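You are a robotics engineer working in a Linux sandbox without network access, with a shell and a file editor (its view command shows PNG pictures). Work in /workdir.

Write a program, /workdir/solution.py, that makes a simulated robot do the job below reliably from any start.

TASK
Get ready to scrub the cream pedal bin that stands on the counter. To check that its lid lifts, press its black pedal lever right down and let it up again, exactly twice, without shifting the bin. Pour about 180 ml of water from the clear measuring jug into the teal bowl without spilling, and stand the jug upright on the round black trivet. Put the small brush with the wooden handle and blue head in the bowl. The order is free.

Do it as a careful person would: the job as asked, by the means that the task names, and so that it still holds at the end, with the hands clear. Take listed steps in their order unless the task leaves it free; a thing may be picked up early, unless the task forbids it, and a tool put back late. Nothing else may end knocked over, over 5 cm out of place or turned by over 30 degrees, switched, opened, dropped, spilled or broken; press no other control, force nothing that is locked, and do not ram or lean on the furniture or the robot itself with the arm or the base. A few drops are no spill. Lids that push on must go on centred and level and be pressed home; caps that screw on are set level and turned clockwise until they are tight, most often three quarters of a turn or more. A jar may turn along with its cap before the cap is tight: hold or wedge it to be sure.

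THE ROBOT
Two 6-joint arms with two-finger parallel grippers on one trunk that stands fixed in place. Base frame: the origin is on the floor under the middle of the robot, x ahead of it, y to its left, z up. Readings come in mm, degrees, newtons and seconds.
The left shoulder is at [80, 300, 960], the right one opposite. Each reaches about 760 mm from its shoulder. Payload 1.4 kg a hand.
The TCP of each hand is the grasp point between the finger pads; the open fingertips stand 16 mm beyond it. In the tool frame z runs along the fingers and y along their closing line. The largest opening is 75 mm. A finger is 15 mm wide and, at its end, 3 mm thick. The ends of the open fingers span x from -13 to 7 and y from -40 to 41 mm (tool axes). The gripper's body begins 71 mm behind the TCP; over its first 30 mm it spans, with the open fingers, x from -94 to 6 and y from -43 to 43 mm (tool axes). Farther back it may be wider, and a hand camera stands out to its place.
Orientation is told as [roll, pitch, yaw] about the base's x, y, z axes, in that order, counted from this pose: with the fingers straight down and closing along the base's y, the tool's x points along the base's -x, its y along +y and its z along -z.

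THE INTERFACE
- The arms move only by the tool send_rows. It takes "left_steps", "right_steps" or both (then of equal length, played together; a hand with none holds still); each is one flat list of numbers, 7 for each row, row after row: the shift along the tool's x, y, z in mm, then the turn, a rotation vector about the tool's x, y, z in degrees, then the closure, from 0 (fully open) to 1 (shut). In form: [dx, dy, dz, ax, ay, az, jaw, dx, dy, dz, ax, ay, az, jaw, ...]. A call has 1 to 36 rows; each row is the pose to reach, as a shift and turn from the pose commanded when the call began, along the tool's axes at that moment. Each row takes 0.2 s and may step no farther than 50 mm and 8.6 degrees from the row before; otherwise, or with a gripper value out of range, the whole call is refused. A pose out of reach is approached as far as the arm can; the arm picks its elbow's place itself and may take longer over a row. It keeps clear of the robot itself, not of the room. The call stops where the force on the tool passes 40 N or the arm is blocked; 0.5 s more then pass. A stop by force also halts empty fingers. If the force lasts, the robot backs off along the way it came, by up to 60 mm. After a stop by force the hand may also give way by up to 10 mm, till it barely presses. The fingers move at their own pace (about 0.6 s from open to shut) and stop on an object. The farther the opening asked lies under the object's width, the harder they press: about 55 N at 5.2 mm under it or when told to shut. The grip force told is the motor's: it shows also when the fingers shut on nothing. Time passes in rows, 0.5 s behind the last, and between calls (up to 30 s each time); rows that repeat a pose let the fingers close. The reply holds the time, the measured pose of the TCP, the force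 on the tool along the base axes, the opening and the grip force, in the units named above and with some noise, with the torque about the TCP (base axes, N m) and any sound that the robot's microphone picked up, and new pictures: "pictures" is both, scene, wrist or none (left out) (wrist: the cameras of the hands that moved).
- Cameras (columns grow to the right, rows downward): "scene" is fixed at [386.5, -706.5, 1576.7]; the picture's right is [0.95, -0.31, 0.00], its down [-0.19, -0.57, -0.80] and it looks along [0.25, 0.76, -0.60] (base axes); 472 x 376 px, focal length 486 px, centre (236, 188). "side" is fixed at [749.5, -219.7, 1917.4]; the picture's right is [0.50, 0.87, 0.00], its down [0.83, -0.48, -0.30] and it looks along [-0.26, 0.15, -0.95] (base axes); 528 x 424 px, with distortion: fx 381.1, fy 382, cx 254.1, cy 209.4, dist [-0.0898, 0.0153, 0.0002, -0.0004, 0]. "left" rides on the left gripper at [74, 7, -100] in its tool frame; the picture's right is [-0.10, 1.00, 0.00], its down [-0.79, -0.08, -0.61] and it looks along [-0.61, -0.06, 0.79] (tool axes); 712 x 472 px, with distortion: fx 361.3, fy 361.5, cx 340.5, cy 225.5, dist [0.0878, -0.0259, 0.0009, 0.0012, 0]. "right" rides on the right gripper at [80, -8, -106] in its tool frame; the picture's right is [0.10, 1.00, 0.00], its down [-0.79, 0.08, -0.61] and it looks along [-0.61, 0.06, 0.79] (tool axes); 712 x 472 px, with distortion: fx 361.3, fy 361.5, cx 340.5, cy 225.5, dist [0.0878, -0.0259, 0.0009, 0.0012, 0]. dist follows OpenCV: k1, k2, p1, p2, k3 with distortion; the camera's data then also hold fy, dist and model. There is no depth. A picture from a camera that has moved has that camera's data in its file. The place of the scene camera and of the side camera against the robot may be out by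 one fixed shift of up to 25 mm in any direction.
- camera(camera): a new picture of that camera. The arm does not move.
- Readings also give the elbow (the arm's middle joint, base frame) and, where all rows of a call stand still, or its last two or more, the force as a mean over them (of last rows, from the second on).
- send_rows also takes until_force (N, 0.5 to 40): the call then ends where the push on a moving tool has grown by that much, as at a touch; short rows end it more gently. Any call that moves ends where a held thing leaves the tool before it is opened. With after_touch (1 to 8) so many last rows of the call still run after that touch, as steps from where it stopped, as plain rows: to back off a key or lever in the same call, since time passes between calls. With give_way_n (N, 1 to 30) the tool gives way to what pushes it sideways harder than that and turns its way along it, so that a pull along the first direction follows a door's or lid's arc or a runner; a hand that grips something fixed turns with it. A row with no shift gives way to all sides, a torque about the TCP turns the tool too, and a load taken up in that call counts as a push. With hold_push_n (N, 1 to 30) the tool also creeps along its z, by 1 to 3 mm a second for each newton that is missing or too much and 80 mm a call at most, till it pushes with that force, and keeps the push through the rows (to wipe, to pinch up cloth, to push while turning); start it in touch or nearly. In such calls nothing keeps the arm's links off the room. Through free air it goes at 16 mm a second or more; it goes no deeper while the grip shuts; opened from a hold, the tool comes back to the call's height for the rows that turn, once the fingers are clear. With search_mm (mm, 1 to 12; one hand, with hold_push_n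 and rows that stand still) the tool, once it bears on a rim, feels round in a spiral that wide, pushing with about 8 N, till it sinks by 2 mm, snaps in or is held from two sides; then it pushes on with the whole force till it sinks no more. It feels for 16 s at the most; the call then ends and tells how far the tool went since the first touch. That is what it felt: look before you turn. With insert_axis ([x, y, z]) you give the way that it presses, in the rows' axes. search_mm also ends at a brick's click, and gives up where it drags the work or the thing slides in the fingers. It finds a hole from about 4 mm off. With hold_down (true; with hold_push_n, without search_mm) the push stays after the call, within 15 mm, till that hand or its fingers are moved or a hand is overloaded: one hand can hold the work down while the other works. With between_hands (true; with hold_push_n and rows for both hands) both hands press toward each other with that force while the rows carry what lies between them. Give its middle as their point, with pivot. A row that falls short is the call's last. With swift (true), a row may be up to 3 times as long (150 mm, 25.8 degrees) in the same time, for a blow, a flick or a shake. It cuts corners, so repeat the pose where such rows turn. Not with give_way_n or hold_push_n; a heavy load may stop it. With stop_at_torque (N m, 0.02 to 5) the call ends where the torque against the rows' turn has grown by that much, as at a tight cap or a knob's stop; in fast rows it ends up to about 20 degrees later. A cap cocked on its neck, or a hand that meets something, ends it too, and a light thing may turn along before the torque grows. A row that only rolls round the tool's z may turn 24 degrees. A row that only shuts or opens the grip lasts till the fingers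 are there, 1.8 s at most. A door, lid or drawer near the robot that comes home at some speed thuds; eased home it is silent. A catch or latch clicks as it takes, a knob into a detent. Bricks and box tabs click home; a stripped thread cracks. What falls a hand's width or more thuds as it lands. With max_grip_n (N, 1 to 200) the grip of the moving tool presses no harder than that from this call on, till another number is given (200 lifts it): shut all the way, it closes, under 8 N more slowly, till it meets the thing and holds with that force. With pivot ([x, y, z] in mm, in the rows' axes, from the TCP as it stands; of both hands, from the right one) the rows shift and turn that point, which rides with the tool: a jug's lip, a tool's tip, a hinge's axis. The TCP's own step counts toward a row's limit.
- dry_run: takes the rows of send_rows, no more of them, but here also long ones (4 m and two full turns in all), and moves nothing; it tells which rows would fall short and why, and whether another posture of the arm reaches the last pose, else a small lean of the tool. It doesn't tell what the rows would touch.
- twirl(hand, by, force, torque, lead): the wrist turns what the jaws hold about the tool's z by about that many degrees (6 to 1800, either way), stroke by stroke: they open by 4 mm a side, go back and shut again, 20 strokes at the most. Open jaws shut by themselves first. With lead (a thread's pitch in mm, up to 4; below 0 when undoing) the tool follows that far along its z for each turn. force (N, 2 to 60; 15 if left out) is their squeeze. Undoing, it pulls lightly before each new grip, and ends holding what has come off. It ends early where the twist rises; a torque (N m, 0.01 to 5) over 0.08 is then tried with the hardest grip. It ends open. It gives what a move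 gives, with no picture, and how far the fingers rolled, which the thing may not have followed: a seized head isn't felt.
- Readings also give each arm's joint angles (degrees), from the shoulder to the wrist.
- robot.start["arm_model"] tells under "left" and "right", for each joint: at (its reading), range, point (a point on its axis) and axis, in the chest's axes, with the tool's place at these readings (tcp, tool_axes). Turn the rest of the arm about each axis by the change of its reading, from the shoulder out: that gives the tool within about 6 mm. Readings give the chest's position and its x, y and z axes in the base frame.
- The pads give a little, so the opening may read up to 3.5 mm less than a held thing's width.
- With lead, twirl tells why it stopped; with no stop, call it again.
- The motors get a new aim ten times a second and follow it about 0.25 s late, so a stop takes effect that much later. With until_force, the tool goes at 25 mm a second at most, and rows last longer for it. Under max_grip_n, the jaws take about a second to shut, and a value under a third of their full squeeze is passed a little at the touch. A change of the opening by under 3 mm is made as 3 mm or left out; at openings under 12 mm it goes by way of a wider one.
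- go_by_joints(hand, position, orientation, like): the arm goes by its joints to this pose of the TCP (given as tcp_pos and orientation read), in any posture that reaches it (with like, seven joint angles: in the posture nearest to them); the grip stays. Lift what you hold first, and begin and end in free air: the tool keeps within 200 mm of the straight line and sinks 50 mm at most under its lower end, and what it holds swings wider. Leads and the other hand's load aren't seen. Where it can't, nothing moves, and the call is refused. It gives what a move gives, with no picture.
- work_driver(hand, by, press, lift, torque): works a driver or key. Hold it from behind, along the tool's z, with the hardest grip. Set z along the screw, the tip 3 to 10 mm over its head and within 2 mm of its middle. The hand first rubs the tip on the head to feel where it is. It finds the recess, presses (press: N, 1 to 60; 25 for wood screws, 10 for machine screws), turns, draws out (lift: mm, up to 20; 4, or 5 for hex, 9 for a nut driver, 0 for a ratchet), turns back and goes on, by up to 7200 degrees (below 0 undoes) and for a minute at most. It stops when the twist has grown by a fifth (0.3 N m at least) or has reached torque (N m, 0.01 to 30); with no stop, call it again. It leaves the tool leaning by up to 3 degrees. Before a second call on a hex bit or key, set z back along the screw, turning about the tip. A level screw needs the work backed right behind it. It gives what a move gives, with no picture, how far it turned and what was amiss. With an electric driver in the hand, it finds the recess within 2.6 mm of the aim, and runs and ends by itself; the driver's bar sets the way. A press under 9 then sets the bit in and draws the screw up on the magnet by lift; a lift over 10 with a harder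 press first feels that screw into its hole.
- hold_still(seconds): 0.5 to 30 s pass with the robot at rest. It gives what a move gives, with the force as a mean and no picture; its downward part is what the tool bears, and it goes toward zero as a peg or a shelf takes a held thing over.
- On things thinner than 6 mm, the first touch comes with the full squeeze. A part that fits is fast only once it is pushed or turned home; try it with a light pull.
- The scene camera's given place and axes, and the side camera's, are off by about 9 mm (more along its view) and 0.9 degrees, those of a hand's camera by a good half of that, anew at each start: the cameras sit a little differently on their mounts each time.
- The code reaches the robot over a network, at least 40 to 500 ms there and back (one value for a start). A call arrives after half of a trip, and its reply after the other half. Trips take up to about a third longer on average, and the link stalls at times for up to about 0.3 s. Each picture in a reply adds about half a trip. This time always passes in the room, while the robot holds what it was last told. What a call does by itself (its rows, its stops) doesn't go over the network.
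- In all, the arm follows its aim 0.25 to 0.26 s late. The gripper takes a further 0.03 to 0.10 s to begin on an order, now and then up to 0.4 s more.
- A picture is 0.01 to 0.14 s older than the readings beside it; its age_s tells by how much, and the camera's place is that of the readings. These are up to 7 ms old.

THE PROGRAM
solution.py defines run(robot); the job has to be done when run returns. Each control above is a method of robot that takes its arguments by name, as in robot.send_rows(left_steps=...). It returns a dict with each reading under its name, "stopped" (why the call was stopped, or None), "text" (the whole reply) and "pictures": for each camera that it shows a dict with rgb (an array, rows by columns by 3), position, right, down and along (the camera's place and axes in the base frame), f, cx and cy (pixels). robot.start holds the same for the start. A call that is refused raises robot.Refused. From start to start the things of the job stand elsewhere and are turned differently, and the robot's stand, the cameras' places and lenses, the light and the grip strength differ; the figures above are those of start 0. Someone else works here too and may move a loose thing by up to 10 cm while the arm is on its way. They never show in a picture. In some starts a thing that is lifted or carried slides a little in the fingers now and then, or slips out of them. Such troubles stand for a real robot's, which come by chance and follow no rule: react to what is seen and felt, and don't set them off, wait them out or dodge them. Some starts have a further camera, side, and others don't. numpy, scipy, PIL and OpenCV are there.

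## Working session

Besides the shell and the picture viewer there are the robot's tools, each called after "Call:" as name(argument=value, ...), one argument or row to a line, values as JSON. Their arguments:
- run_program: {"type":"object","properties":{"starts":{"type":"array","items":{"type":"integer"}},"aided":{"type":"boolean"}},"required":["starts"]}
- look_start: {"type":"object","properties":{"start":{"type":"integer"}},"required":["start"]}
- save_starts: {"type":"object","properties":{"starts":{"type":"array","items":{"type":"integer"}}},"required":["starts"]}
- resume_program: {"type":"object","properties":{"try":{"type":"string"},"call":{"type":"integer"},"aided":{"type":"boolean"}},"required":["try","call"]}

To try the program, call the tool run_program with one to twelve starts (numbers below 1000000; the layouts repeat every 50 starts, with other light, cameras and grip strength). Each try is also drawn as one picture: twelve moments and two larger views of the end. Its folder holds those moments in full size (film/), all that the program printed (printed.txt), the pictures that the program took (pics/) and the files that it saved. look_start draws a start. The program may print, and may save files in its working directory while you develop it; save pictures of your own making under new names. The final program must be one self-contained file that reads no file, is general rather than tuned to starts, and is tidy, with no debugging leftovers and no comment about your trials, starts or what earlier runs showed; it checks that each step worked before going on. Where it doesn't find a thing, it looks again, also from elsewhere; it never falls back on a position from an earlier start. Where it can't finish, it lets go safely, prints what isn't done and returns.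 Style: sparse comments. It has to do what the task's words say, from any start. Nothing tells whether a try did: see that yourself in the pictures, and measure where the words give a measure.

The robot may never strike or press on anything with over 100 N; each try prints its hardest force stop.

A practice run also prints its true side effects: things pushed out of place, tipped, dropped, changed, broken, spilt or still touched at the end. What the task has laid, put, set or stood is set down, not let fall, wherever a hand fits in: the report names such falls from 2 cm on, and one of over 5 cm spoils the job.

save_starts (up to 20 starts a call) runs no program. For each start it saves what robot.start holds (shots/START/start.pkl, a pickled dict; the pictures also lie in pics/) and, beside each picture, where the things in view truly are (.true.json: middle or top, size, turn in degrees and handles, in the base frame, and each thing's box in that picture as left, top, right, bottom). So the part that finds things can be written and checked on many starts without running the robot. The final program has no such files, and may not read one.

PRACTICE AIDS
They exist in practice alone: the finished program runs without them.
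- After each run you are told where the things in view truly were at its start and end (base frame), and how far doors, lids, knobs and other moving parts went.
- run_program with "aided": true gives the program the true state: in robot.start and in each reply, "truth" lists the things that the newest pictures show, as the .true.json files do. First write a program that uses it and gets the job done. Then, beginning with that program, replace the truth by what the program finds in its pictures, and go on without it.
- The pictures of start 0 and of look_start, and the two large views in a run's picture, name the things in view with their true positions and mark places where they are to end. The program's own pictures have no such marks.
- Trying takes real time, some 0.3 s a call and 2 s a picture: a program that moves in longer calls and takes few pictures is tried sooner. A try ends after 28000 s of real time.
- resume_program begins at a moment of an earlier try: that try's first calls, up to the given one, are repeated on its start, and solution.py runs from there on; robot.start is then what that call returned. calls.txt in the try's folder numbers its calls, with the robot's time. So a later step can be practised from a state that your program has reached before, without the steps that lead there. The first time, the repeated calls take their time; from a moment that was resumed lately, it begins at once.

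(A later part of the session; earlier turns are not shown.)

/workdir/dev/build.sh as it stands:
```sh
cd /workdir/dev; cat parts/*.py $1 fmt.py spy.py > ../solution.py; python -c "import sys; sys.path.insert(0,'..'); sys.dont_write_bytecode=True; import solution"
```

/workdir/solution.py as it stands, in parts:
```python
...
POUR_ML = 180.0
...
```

```bash
cd /workdir && cat dev/parts/5_*.py; cat dev/fmt.py dev/spy.py; cat dev/vol.py
```

```text
# ----------------------------------------------------------------- the job

PEDAL_TRAVEL = 26.0


class Job(Scene):
    def __init__(self, robot):
        super().__init__(robot)
        self.presses, self.poured = 0, 0.0

    def ease(self, arm, poses, skip=(), opening=None, floor=COUNTER):
        """How comfortably the hand passes through each row of poses; below zero it cannot."""
        q = arm.solve(poses)
        return np.minimum(2 * joint_room(q), self.room(arm.balls(q, opening), skip, floor)).min(-1)

    def holder(self, thing):
        return next((arm for arm in self.arms if arm.held is thing), None)

    def approach(self, arm, thing, stations):
        """Go through poses given in a thing's frame, checking at each that it is still there."""
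        self.make_way(arm, arm.solve(thing.T @ stations))
        self.travel(arm, arm.solve(thing.T @ stations[0]))
        for station in stations:
            arm.move(thing.T @ station, mm=12)
            arm.settle()
            arm.way_out.insert(0, arm.goal)
            view = self.look(arm)
            seen = self.confirm(thing, view)
            thing.views = thing.views[-1:] + [view] if thing.shift(seen, thing.T) < 6 else [view]
            thing.T = thing.refine(thing.views, seen)[0]
            note("approach", thing.name, thing.T)

    def take(self, arm, thing, stations, opening):
        """Grip a thing at the last of the stations."""
        arm.opening = OPEN
        self.approach(arm, thing, stations[:-1])
        arm.grip(opening)
        arm.move(pose(6 * Z) @ thing.T @ stations[-1], mm=6)
        arm.settle()
        arm.move(thing.T @ stations[-1], mm=1.5)
        arm.grip(0)
        note("gripped", thing.name, arm.width, inv(thing.T) @ arm.T)
        if not thing.widths[0] < arm.width < thing.widths[1]:
            arm.grip(opening)
            raise Trouble(f"the fingers missed the {thing.name}")
        arm.hold = arm.first_hold = slide(inv(arm.T) @ thing.T @ stations[-1]) @ inv(stations[-1]) @ thing.seat(stations[-1])
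        arm.held, arm.rest, thing.handled = thing, (arm.goal @ arm.hold)[2, 3], True
        arm.way_out, arm.release = [], (opening, inv(stations[-1]) @ stations[-2::-1])

    def check_hold(self, arm):
        """See how the held thing lies in the fingers; tell whether it has slid."""
        hold = arm.held.in_hand(self.look(arm, False), arm.T, arm.first_hold, arm.hold)
        if hold is not None:
            note("SLID")
            arm.hold = hold
        return hold is not None

    def bring(self, arm, T):
        """Carry the held thing to the pose T."""
        arm.settle(4, 2)
        self.travel(arm, arm.solve(T @ inv(arm.hold)))
        if self.check_hold(arm):
            arm.move(T @ inv(arm.hold), mm=8)
        arm.settle()

    def put(self, arm, T):
        """Lower the held thing to the pose T and let go of it."""
        hand, (opening, way_out) = T @ inv(arm.hold), arm.release
        arm.rest, way_out = T[2, 3], pose((hand - arm.goal)[:3, 3]) @ arm.goal @ way_out
        self.make_way(arm, arm.solve(np.array([hand, *way_out])))
        arm.move(pose(15 * Z) @ hand, mm=5, degrees=2)
        arm.settle()
        arm.move(pose(-2 * Z) @ hand, mm=1.2)
        note("put", arm.held.name, T, arm.T @ arm.hold); self.look(arm, False)
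        arm.held.T, arm.held, arm.way_out = T, None, list(way_out)
        arm.grip(arm.width + 8)
        arm.grip(opening)
        arm.back_out()

    def try_pedal(self):
        self.find(self.bin)
        touch = tool(Bin.PEDAL, 0, 55) @ pose(-FINGERTIP)
        stations = pose([(-55, 0, 55), (-3, 0, 18)]) @ touch
        arm = max(self.arms, key=lambda arm: joint_room(arm.solve(self.bin.T @ touch)))
        arm.opening = 0
        self.approach(arm, self.bin, stations)
        while self.presses < 2:
            self.press(arm, self.bin.T @ touch)
        arm.back_out()

    def press(self, arm, touch):
        """Bear the pedal right down, harder if need be, then ease it up."""
        now = np.zeros(2)

        def bear(*stages):
            """Go through stages of (depth, newtons, rows) in one call; tell the depth reached."""
            nonlocal now
            rows = []
            for *stage, count in stages:
                rows, now = rows + list(np.linspace(now, stage, count + 1)[1:]), stage
            depths, newtons = np.transpose(rows)
            arm.play(arm.solve(pose(vec(0, 0, -depths)) @ touch), newtons)
            note("bear", now, carry(arm.T, FINGERTIP) - carry(touch, FINGERTIP), pedal(arm))
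            return (carry(touch, FINGERTIP) - carry(arm.T, FINGERTIP))[2]

        arm.move(pose(8 * Z) @ touch, mm=6)
        arm.settle()
        top = depth = bear((0, 0, 3), (1, 4, 4))
        if abs(top) > 9:
            raise Trouble("the pedal is not where it was seen")
        bottom = top + PEDAL_TRAVEL
        self.presses += 1
        for newtons in (21, 25, 29):
            depth = bear((depth + 3, 13, 5), (bottom + 6, newtons, 15), (bottom + 6, newtons, 4), (bottom, 4, 8))
            if depth > bottom - 1:
                break
        bear((bottom - 2, 0, 3), (top, 0, 24), (top - 12, 0, 4))
        if depth < bottom - 6:
            self.presses -= 1
            raise Trouble("the pedal did not go down")

    def pouring(self, spot, tilts):
        """The poses of the jug as it tips toward a spot, which is a pose taken from the bowl's place."""
        back = np.interp(tilts, (0, 45, 60, 90), (95, 25, 14, 10))
        height = np.interp(tilts, (0, 30, 45, 60, 70, 80, 95), (185, 155, 129, 106, 94, 87, 85))
        return pose(self.bowl.place) @ spot[..., None, :, :] @ pose(vec(-back, 0, height), vec(0, tilts, 0)) @ pose(-Jug.LIP)

    def pouring_spot(self, arm, hold):
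        """The best spot to pour toward and its ease; it lies short of the middle of a far bowl."""
        yaw, short = grid(np.arange(-180, 180, 10), (0, 12, 22, 30)).T
        spots = pose(short[:, None] * unit((arm.base - self.bowl.place) * vec(1, 1, 0)), vec(0, 0, yaw))
        poses = self.pouring(spots, np.arange(0, 91, 15))
        ease = np.minimum(self.ease(arm, poses @ inv(hold), [self.jug, self.bowl], 10, 0),
                          self.room(carry_balls(poses, Jug.skin), [self.jug, self.bowl, self.trivet, self.brush], 0).min(-1))
        best = (np.minimum(ease, 10 + 0.2 * ease) - 0.4 * short).argmax()
        return spots[best], ease[best]

    def take_jug(self):
        jug = self.jug
        self.find(jug)
        if jug.ml is None:
            jug.ml = jug.water({*self.known, *jug.views})
        if jug.ml is None:
            raise Trouble("the water in the jug is not to be seen")
        options = []
        for arm in self.arms:
            for side in (1, -1):
                stations = tool(vec(-96, -side * vec(119, 64, 9), (121, 86, 81)), 90 * side, 68)
                ease = min(self.ease(arm, jug.T @ stations, [jug], 40) + 10, self.pouring_spot(arm, inv(stations[-1]))[1])
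                options.append((ease, arm, stations))
        note("take_jug", [o[0] for o in options])
        ease, arm, stations = max(options, key=lambda option: option[0])
        if ease < 0:
            raise Trouble("the jug's handle is out of reach")
        self.take(arm, jug, stations, 40)
        toward_robot = unit((arm.base - jug.place) * vec(1, 1, 0))
        arm.move(*pose([*grid(0, 0, np.linspace(1, 10, 9)), 40 * Z + 15 * toward_robot]) @ arm.goal, mm=5)
        self.check_hold(arm)
        return arm

    def pour(self):
        """Tip the jug to the tilt at which it keeps just the rest, while the free hand watches the bowl."""
        jug, bowl = self.jug, self.bowl
        if self.poured > POUR_ML - 10:
            return
        self.find(bowl)
        arm = self.holder(jug) or self.take_jug()
        spot, ease = self.pouring_spot(arm, arm.hold)
        note("pour", spot, ease)
        if ease < 0:
            raise Trouble("the bowl is out of reach")

        def hands(start, end, step):
            return self.pouring(spot, np.linspace(start, end, int(abs(end - start) / step) + 2)) @ inv(arm.hold)

        def tilt_keeping(ml):
            return np.interp(ml, KEPT[::-1], TILTS[::-1])

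        def watch_bowl():
            sweep, T = arm.solve(hands(0, 90, 17)), bowl.T
            with suppress(NoVantage):
                T = self.confirm(bowl, self.look_at(bowl, T, keep_off=arm.balls(sweep).reshape(-1, 4)))
            self.make_way(arm, sweep)
            return T

        bowl.T = watch_bowl()
        self.bring(arm, self.pouring(spot, [0])[0])
        watch_bowl()
        ready = tilt_keeping(jug.ml) - 10
        arm.way_out = list(hands(ready, 0, 4))
        arm.move(*hands(0, ready, 3), mm=12)
        if self.check_hold(arm):
            arm.move(*hands(ready, ready, 1), mm=4)
        arm.settle(3, 1)
        watch_bowl()
        tilt, lag = ready, 0.0
        for short in (25, 0, 0, 0):
            missing = POUR_ML - self.poured
            if missing > short + 6:
                start, tilt = tilt, tilt_keeping(jug.ml - missing + short) + lag
                arm.way_out = list(hands(tilt, 0, 2))
                arm.move(*hands(start, tilt, 0.4))
                arm.wait(3.5)
                lag = tilt - tilt_of(arm.T @ arm.hold)
                portion = max(0, jug.ml - np.interp(tilt - lag, TILTS, KEPT))
                self.poured, jug.ml = self.poured + portion, jug.ml - portion
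                note("tilt", "jug", arm.T @ arm.hold, arm.goal @ arm.hold, self.poured, jug.ml); self.look(arm, False); note("tilt", "jug")
        arm.wait(3.5)
        arm.back_out()
        if self.poured < POUR_ML - 10:
            raise Trouble(f"only {self.poured:.0f} ml came out")

    def check_water(self):
        """Read the bowl's level, and pour again if it is clearly short."""
        for _ in range(3):
            self.find(self.bowl)
            level = self.bowl.water(self.bowl.views)
            if level is None:
                raise Trouble("no water shows in the bowl")
            if level > POUR_ML - 22:
                break
            self.poured = level
            self.pour()
            self.stand_jug()
        if abs(level - POUR_ML) > 30:
            raise Trouble(f"the bowl holds about {level:.0f} ml")

    def stand_jug(self):
        jug, trivet = self.jug, self.trivet
        arm = self.holder(jug) or self.take_jug()
        if trivet.T is None:
            self.find(trivet)

        # The trivet may overhang the counter's edge, so the weight goes just beyond its middle.
        x, y, yaw = grid(9, (-7, 0, 7), np.arange(-180, 180, 10)).T
        goals = standing(x, y, yaw, Trivet.TOP)
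        poses = pose([trivet.place * vec(1, 1, 0) + lift * Z for lift in (0, 35)]) @ goals[:, None]
        hands = np.concatenate([poses @ inv(arm.hold), poses[:, :1] @ inv(arm.hold) @ arm.release[1]], 1)
        merit = np.minimum(self.ease(arm, hands, [trivet, self.brush], floor=0), 30) - 0.4 * abs(y)
        merit -= 0.03 * abs(wrap(yaw - heading((arm.T @ arm.hold)[:, 0])))
        if self.brush.T is not None:
            fist = balls(carry(self.brush.T, grid((-200, -135), 0, (50, 100, 150))), 50)
            merit += 0.5 * np.minimum(gaps(carry_balls(poses[:, 0], Jug.skin), fist).min(1), 40)
        goal = goals[merit.argmax()]
        note("stand", goal, merit.max())
        self.bring(arm, poses[merit.argmax(), 1])
        expected = trivet.place
        self.find(trivet)
        if norm(trivet.place - expected) > 18:
            raise Trouble("the trivet is no longer where it was")
        self.check_hold(arm)
        self.put(arm, pose(trivet.place * vec(1, 1, 0)) @ goal)
        jug.floor = Trivet.TOP
        self.find(jug)
        note("left in jug", jug.water(jug.views), jug.ml)
        if norm((jug.place - trivet.place)[:2]) > 32 or tilt_of(jug.T) > 4:
            raise Trouble("the jug does not stand upright on the trivet's middle")

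    def laying(self, yaw):
        """The brush level over the bowl, then with its tip low on the far side and its handle on the rim."""
        over_bowl = standing(*self.bowl.place[:2], np.asarray(yaw)[..., None])
        return over_bowl @ pose(vec((50, 47, 47), 0, (96, 39, 24)), vec(0, (0, 19.3, 19.3), 0)) @ pose(-Brush.TIP)

    def laying_yaw(self, arm, hold):
        """The best heading for the brush in the bowl, and its ease."""
        yaws = np.arange(-180, 180, 10)
        ease = self.ease(arm, self.laying(yaws) @ inv(hold), [self.brush, self.bowl], 40, 0)
        return yaws[ease.argmax()], ease.max()

    def take_brush(self):
        brush = self.brush
        self.find(brush)
        options = []
        for arm in self.arms:
            for along, yaw, lean in grid((-162, -150, -135, -115, -90), (0, 180), np.arange(10, 61, 5)):
                grasp = tool((along, 0, -2), yaw, lean) @ pose(-FINGERTIP)
                stations = pose(grid(0, 0, (35, 15, 0))) @ grasp @ pose(grid(0, 0, (-45, -15, 0)))
                ease = min(self.ease(arm, brush.T @ stations, [brush], 45, 0), self.laying_yaw(arm, inv(grasp))[1])
                options.append((min(ease, 22) - 0.15 * lean - 0.1 * abs(along + 130), ease, arm, stations, (along, yaw, lean)))
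        _, ease, arm, stations, dbg = max(options, key=lambda option: option[0])
        note("take_brush", arm.hand, ease, dbg)
        if ease < -4:
            raise Trouble("the brush is out of reach")
        self.take(arm, brush, stations, 45)

        # The head may lie under the bowl's rim, so it swings out as it rises.
        x, y, swing = grid((-30, -15, 0, 15, 30), (-30, -15, 0, 15, 30), (-14, -7, 0, 7, 14)).T[..., None]
        share, pivot = vec(0.3, 0.7, 1, 1), arm.goal[:3, 3]
        hands = pose(pivot + vec(x * share, y * share, (10, 25, 50, 85)), vec(0, 0, swing * share)) @ pose(-pivot) @ arm.goal
        from_bowl = self.bowl.gaps(carry_balls(hands @ arm.hold, Brush.skin)).min((1, 2))
        merit = np.minimum(np.minimum(self.ease(arm, hands, [self.bowl], floor=0), from_bowl), 14)
        arm.move(*hands[(merit - 0.03 * norm(np.c_[x, y, swing], axis=1)).argmax()], mm=6, degrees=2)
        note("lift", merit.max())
        self.check_hold(arm)
        return arm

    def brush_in_bowl(self):
        brush, views = self.brush, []
        for _ in range(2):
            views.append(self.look_at(brush, brush.T, views))
        turn, out, aside = grid(np.arange(-24, 25, 4), np.arange(32, 66, 4), np.arange(-15, 16, 5)).T
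        height = np.interp(out, Bowl.RADII, Bowl.HEIGHTS) + 5
        trials = (standing(*self.bowl.place[:2], heading(brush.T[:, 0]) + turn)
                  @ pose(vec(out, aside, height), vec(0, heading(vec(out + 77, 67 - height)), 0)) @ pose(-Brush.TIP))
        T, score = brush.refine(views, trials[brush.evidence(views, trials, 3.0).mean(1).argmax()], vec(2, 2, 2, 2, 1, 1))
        note("in bowl", "brush", T, score, brush.evidence(views, T, 0.7), carry(T, Brush.TIP) - self.bowl.place)
        brush.T = T
        return score > brush.enough and norm(brush.place - self.bowl.place - 30 * Z) < 55

    def lay_brush(self):
        brush, bowl = self.brush, self.bowl
        self.find(bowl)
        arm = self.holder(brush) or self.take_brush()
        yaw, ease = self.laying_yaw(arm, arm.hold)
        note("lay", yaw, ease)
        if ease < -4:
            raise Trouble("the bowl is out of reach")
        self.bring(arm, self.laying(yaw)[0])
        bowl.T = self.confirm(bowl, self.look(arm))
        self.put(arm, self.laying(yaw)[-1])
        if not self.brush_in_bowl():
            raise Trouble("the brush has not stayed in the bowl")

    def recover(self):
        """After a trouble: forget what has slipped away, and get the hands into free air."""
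        for arm in self.arms:
            with suppress(Trouble):
                arm.stay(3)
            if arm.held and arm.width < arm.held.widths[0]:
                thing, (opening, way_out) = arm.held, arm.release
                T = arm.T @ arm.hold
                thing.T, thing.floor, thing.lost = standing(*T[:2, 3], heading(T[:, 0])), COUNTER, True
                arm.held, arm.opening, arm.aim, arm.way_out = None, opening, arm.q, list(arm.T @ way_out)
            with suppress(Trouble):
                arm.back_out()

    def finish(self):
        for arm in self.arms:
            if arm.held:
                self.bring(arm, pose(30 * Z) @ arm.held.T)
                self.put(arm, arm.held.T)
        for arm in self.arms:
            self.park(arm)

    def attempt(self, step, name):
        for _ in range(6):
            try:
                note("STEP", name)
                step()
                return True
            except (Trouble, self.robot.Refused) as trouble:
                reason = trouble
                note("TROUBLE", trouble)
                self.recover()
        print(f"Not done: {name} ({reason})")
        return False


def run(robot):
    job = Job(robot)
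    if job.attempt(job.survey, "any of the job"):
        job.attempt(job.try_pedal, "pressing the pedal twice")
        job.attempt(job.pour, "pouring 180 ml into the bowl")
        job.attempt(job.stand_jug, "standing the jug on the trivet")
        job.attempt(job.check_water, "getting the bowl's level to 180 ml")
        job.attempt(job.lay_brush, "putting the brush in the bowl")
    job.attempt(job.finish, "clearing the hands")


def fmt(a):
    if isinstance(a, np.ndarray) and a.shape == (4, 4):
        return '<%.1f %.1f %.1f y%.1f t%.1f>' % (*a[:3, 3], heading(a[:, 0]), tilt_of(a))
    if isinstance(a, (np.ndarray, list, tuple)) and np.ndim(a):
        return '[' + ' '.join(fmt(x) for x in a) + ']'
    if isinstance(a, (float, np.floating, np.ndarray)):
        return ('%.2f' if abs(a) < 1 else '%.1f') % a
    return str(a)


# ---- dev only
import pickle, time, traceback
VIEWS = []; LOG = []; TAG = ['']
NAMES = {'jug': 'measuring jug', 'bowl': 'teal bowl', 'brush': 'pastry brush', 'trivet': 'trivet', 'bin': 'pedal bin'}
def true_of(name):
    for x in (LOG[-1][2].get('truth') or []) if LOG else []:
        if x['name'] == NAMES[name] and 'centre' in x:
            c, yaw = np.array(x['centre']), x['yaw']
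            if name == 'jug' and x['tilt'] < 10: yaw = wrap(yaw + 180); c = c + vec(16.5 * cos(yaw), 16.5 * sin(yaw), -72)
            if name == 'brush': c = c + 74 * vec(cos(yaw) * cos(x['tilt']), sin(yaw) * cos(x['tilt']), -sin(x['tilt'])) - 5.5 * Z
            return 'TRUE<%.0f %.0f %.0f y%.0f t%.0f>' % (*c, yaw, x['tilt'])
    return ''
def note(*a):
    if a[0] == 'STEP': TAG[0] = a[1].split()[0]
    t = true_of(a[1]) if len(a) > 1 and isinstance(a[1], str) and a[1] in NAMES and a[0] not in ('look_at', 'water') else ''
    with open('notes.txt', 'a') as f: print('%d/%d' % (len(LOG), len(VIEWS) - 1), *map(fmt, a), t, file=f)
def pedal(arm):
    return [x.get('now') for x in LOG[-1][2].get('truth') or [] if x['name'] == 'pedal']
_picture = Arm.picture
def _pic(self):
    v = _picture(self); v.tag = TAG[0]; v.n = len(LOG); v.truth = LOG[-1][2].get('truth'); v.hold = self.hold; v.mount = self.mount; VIEWS.append(v); return v
Arm.picture = _pic
_play = Arm.play
def _pl(self, way, push=0.0):
    try: _play(self, way, push)
    finally: LOG[-1][1].update(hand=self.hand, aim=self.aim, q=self.q, trim=self.trim, sense=self.sense, base=self.base, held=self.held and self.held.name, hold=self.hold)
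Arm.play = _pl
class Spy:
    def __init__(s, robot): s.r = robot; s.start = robot.start; s.Refused = robot.Refused
    def __getattr__(s, n):
        def f(**kw):
            r = getattr(s.r, n)(**kw); LOG.append((n, {k: v for k, v in kw.items() if 'steps' not in k}, {k: v for k, v in r.items() if k != 'pictures'}))
            if r.get('sound'): note('SOUND', r['sound'])
            if r.get('stopped'): note('STOPPED', r['stopped'])
            return r
        return f
_run = run
def run(robot):
    t = time.process_time()
    try: _run(Spy(robot))
    finally:
        pickle.dump(([dict({k: x for k, x in v.__dict__.items() if k not in ('arm', 'blurred', 'edges', 'features', 'free', 'tints', 'redness')}, hand=v.arm.hand, free=v.free > 0) for v in VIEWS], LOG), open('views.pkl', 'wb'))
        note('cpu', round(time.process_time() - t), 'time', LOG[-1][2].get('t'))
import re,sys,glob,os
for d in sorted(sum((glob.glob('/workdir/runs/'+a+'*') for a in sys.argv[1:]),[])):
    try: N=open(d+'/notes.txt').read()
    except Exception: continue
    j=[float(x) for x in re.findall(r'\d water jug (\S+)',N)]; b=[float(x) for x in re.findall(r'\d water bowl (\S+)',N)]
    t=re.findall(r'tilt jug <.*? y(\S+) t(\S+)> <.*?> (\S+) (\S+)(?: TRUE<.* t(\d+)>)?',N); c=re.findall(r'calibrate \[.*?\] \[(.*?)\]',N)
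    if not t or len(j)<2: continue
    print(os.path.basename(d),'yaw',t[-1][0],'tilt',t[-1][1],t[-1][4],'fill %.0f'%j[0],'pred',t[-1][2],'jugdiff %.0f'%(j[0]-j[-1]),'bowl',*['%.0f'%x for x in b],'res %.0f'%(j[0]-j[-1]-float(t[-1][2])),'roll',c[0].split()[5], N.count('SLID'))
```

```bash
cd /workdir && python dev/vol.py 028 029 030 031 032 033; cat dev/s.py
```

```text
028_start17 yaw 112.1 tilt 75.3 76 fill 257 pred 179.6 jugdiff 187 bowl 182 res 7 roll 2.7 0
028_start26 yaw 110.1 tilt 71.3 72 fill 301 pred 178.5 jugdiff 188 bowl 195 res 10 roll -3.9 0
028_start58 yaw -32.4 tilt 73.0 73 fill 281 pred 180.5 jugdiff 177 bowl 175 res -3 roll -0.36 0
028_start77 yaw 133.1 tilt 77.4 78 fill 238 pred 180.1 jugdiff 179 bowl 184 res -1 roll -2.2 0
029_start54 yaw 121.8 tilt 74.3 75 fill 266 pred 178.8 jugdiff 182 bowl 188 res 3 roll -0.99 0
029_start59 yaw 120.9 tilt 77.6 78 fill 235 pred 179.9 jugdiff 176 bowl 187 res -3 roll -0.81 0
030_start50 yaw 111.0 tilt 74.7 75 fill 262 pred 178.6 jugdiff 189 bowl 191 res 10 roll -3.4 0
030_start51 yaw 111.8 tilt 72.2 72 fill 290 pred 178.8 jugdiff 184 bowl 192 res 5 roll -3.2 2
030_start53 yaw 111.6 tilt 73.0 74 fill 285 pred 183.9 jugdiff 193 bowl 197 res 9 roll 3.9 1
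030_start56 yaw 110.9 tilt 77.5 78 fill 232 pred 175.8 jugdiff 174 bowl 178 res -2 roll 0.95 0
030_start57 yaw 131.3 tilt 77.3 78 fill 239 pred 180.9 jugdiff 180 bowl 181 res -1 roll 3.5 0
030_start60 yaw 131.0 tilt 73.0 74 fill 281 pred 180.1 jugdiff 185 bowl 187 res 5 roll 1.1 0
031_start61 yaw 121.3 tilt 75.8 76 fill 252 pred 183.8 jugdiff 180 bowl 183 res -4 roll 2.0 0
031_start62 yaw 120.9 tilt 71.5 72 fill 294 pred 181.2 jugdiff 183 bowl 189 res 2 roll -3.0 1
031_start63 yaw 110.0 tilt 70.5 71 fill 303 pred 178.0 jugdiff 175 bowl 176 res -3 roll -3.5 0
031_start64 yaw 132.9 tilt 76.6 78 fill 242 pred 181.3 jugdiff 180 bowl 182 res -1 roll -1.4 0
031_start65 yaw 110.9 tilt 72.6 73 fill 278 pred 178.3 jugdiff 179 bowl 186 res 1 roll -0.02 0
031_start66 yaw 132.5 tilt 74.1 75 fill 270 pred 185.3 jugdiff 186 bowl 184 res 1 roll -2.2 0
031_start68 yaw 132.1 tilt 73.0 74 fill 279 pred 184.0 jugdiff 182 bowl 182 res -2 roll -0.55 1
031_start69 yaw 133.8 tilt 76.1 77 fill 248 pred 183.6 jugdiff 182 bowl 186 res -1 roll -1.5 1
032_start108 yaw -30.4 tilt 70.9 71 fill 303 pred 182.6 jugdiff 175 bowl 167 res -7 roll -0.28 2
032_start118 yaw 135.2 tilt 76.3 77 fill 246 pred 182.1 jugdiff 182 bowl 183 res 0 roll -0.59 0
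032_start124 yaw 111.3 tilt 71.9 73 fill 290 pred 181.3 jugdiff 188 bowl 191 res 7 roll -5.5 1
032_start70 yaw 121.9 tilt 76.8 77 fill 241 pred 182.3 jugdiff 179 bowl 181 res -4 roll -3.8 0
032_start71 yaw 112.3 tilt 74.5 75 fill 262 pred 181.5 jugdiff 185 bowl 184 res 4 roll -0.60 0
032_start72 yaw 121.4 tilt 72.1 73 fill 292 pred 185.4 jugdiff 190 bowl 193 res 5 roll -4.5 0
032_start73 yaw 132.8 tilt 75.4 76 fill 252 pred 180.5 jugdiff 181 bowl 181 res 1 roll -1.5 2
import re,sys,glob,os
for d in sorted(sum((glob.glob('/workdir/runs/'+a+'*') for a in sys.argv[1:]),[])):
    N=open(d+'/notes.txt').read(); S={}
    for m in re.finditer(r'^\S+ (survey|find|confirm|hold) (\w+) <.*?> (\S+)',N,re.M): S.setdefault(m[1][0]+m[2],[]).append(float(m[3]))
    w=re.findall(r'\d water (\w)\w+ (\S+) \S+ (\S+)',N)
    print('==',os.path.basename(d),' '.join(f'{a}{float(b):.0f}({c[1:]})' for a,b,c in w),'tilts',*[f'{a}/{b}' for a,b in re.findall(r'tilt jug <.*? t(\S+)>.*?(?:TRUE<.* t(\d+)>)? *$',N,re.M)],'bear',*[f'{float(z):.0f}' for z in re.findall(r'bear .*?\] \[\S+ \S+ (\S+)\]',N)],'inbowl',*re.findall(r'in bowl brush <.*?> (\S+)',N),'low:',*[f'{k}{min(v)}' for k,v in S.items() if min(v)<.29],*re.findall(r'cpu.*',N))
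    L=N.splitlines()
    for i,l in enumerate(L):
        if re.search('TROUBLE|STOPPED|REFUSED|SOUND',l): print('    ',l[:140])
        if 'SLID' in l: print('     SLID',re.sub(r'<.*?> ','',L[i-1],count=1)[:130])
    print(open(d+'/printed.txt').read()[-600:],end='')
```

```bash
cd /workdir && python - <<'E'
import sys; sys.path.insert(0,'/workdir/dev'); from ed import F
F(2).r("(0, 2.0, 1.2 + 2.4 * side)","(0, 2.0 + 0.35 * side, 1.2 + 2.4 * side)")
F(5).r("if level > POUR_ML - 22:","if level > POUR_ML - 20:")
E
sh dev/build.sh && rm -rf dev/parts_034 && cp -r dev/parts dev/parts_034 && grep -n "0.35 \* side\|POUR_ML - 20" solution.py; df -h /workdir | tail -1; free -g | head -2
```

```text
685:        return pose(handle, (0, 2.0 + 0.35 * side, 1.2 + 2.4 * side)) @ pose(0.5 * X - 3 * side * Y - handle)
1469:            if level > POUR_ML - 20:
/dev/vda        252G  7.2G   74G   9% /
               total        used        free      shared  buff/cache   available
Mem:               3           0           3           0           0           3
```

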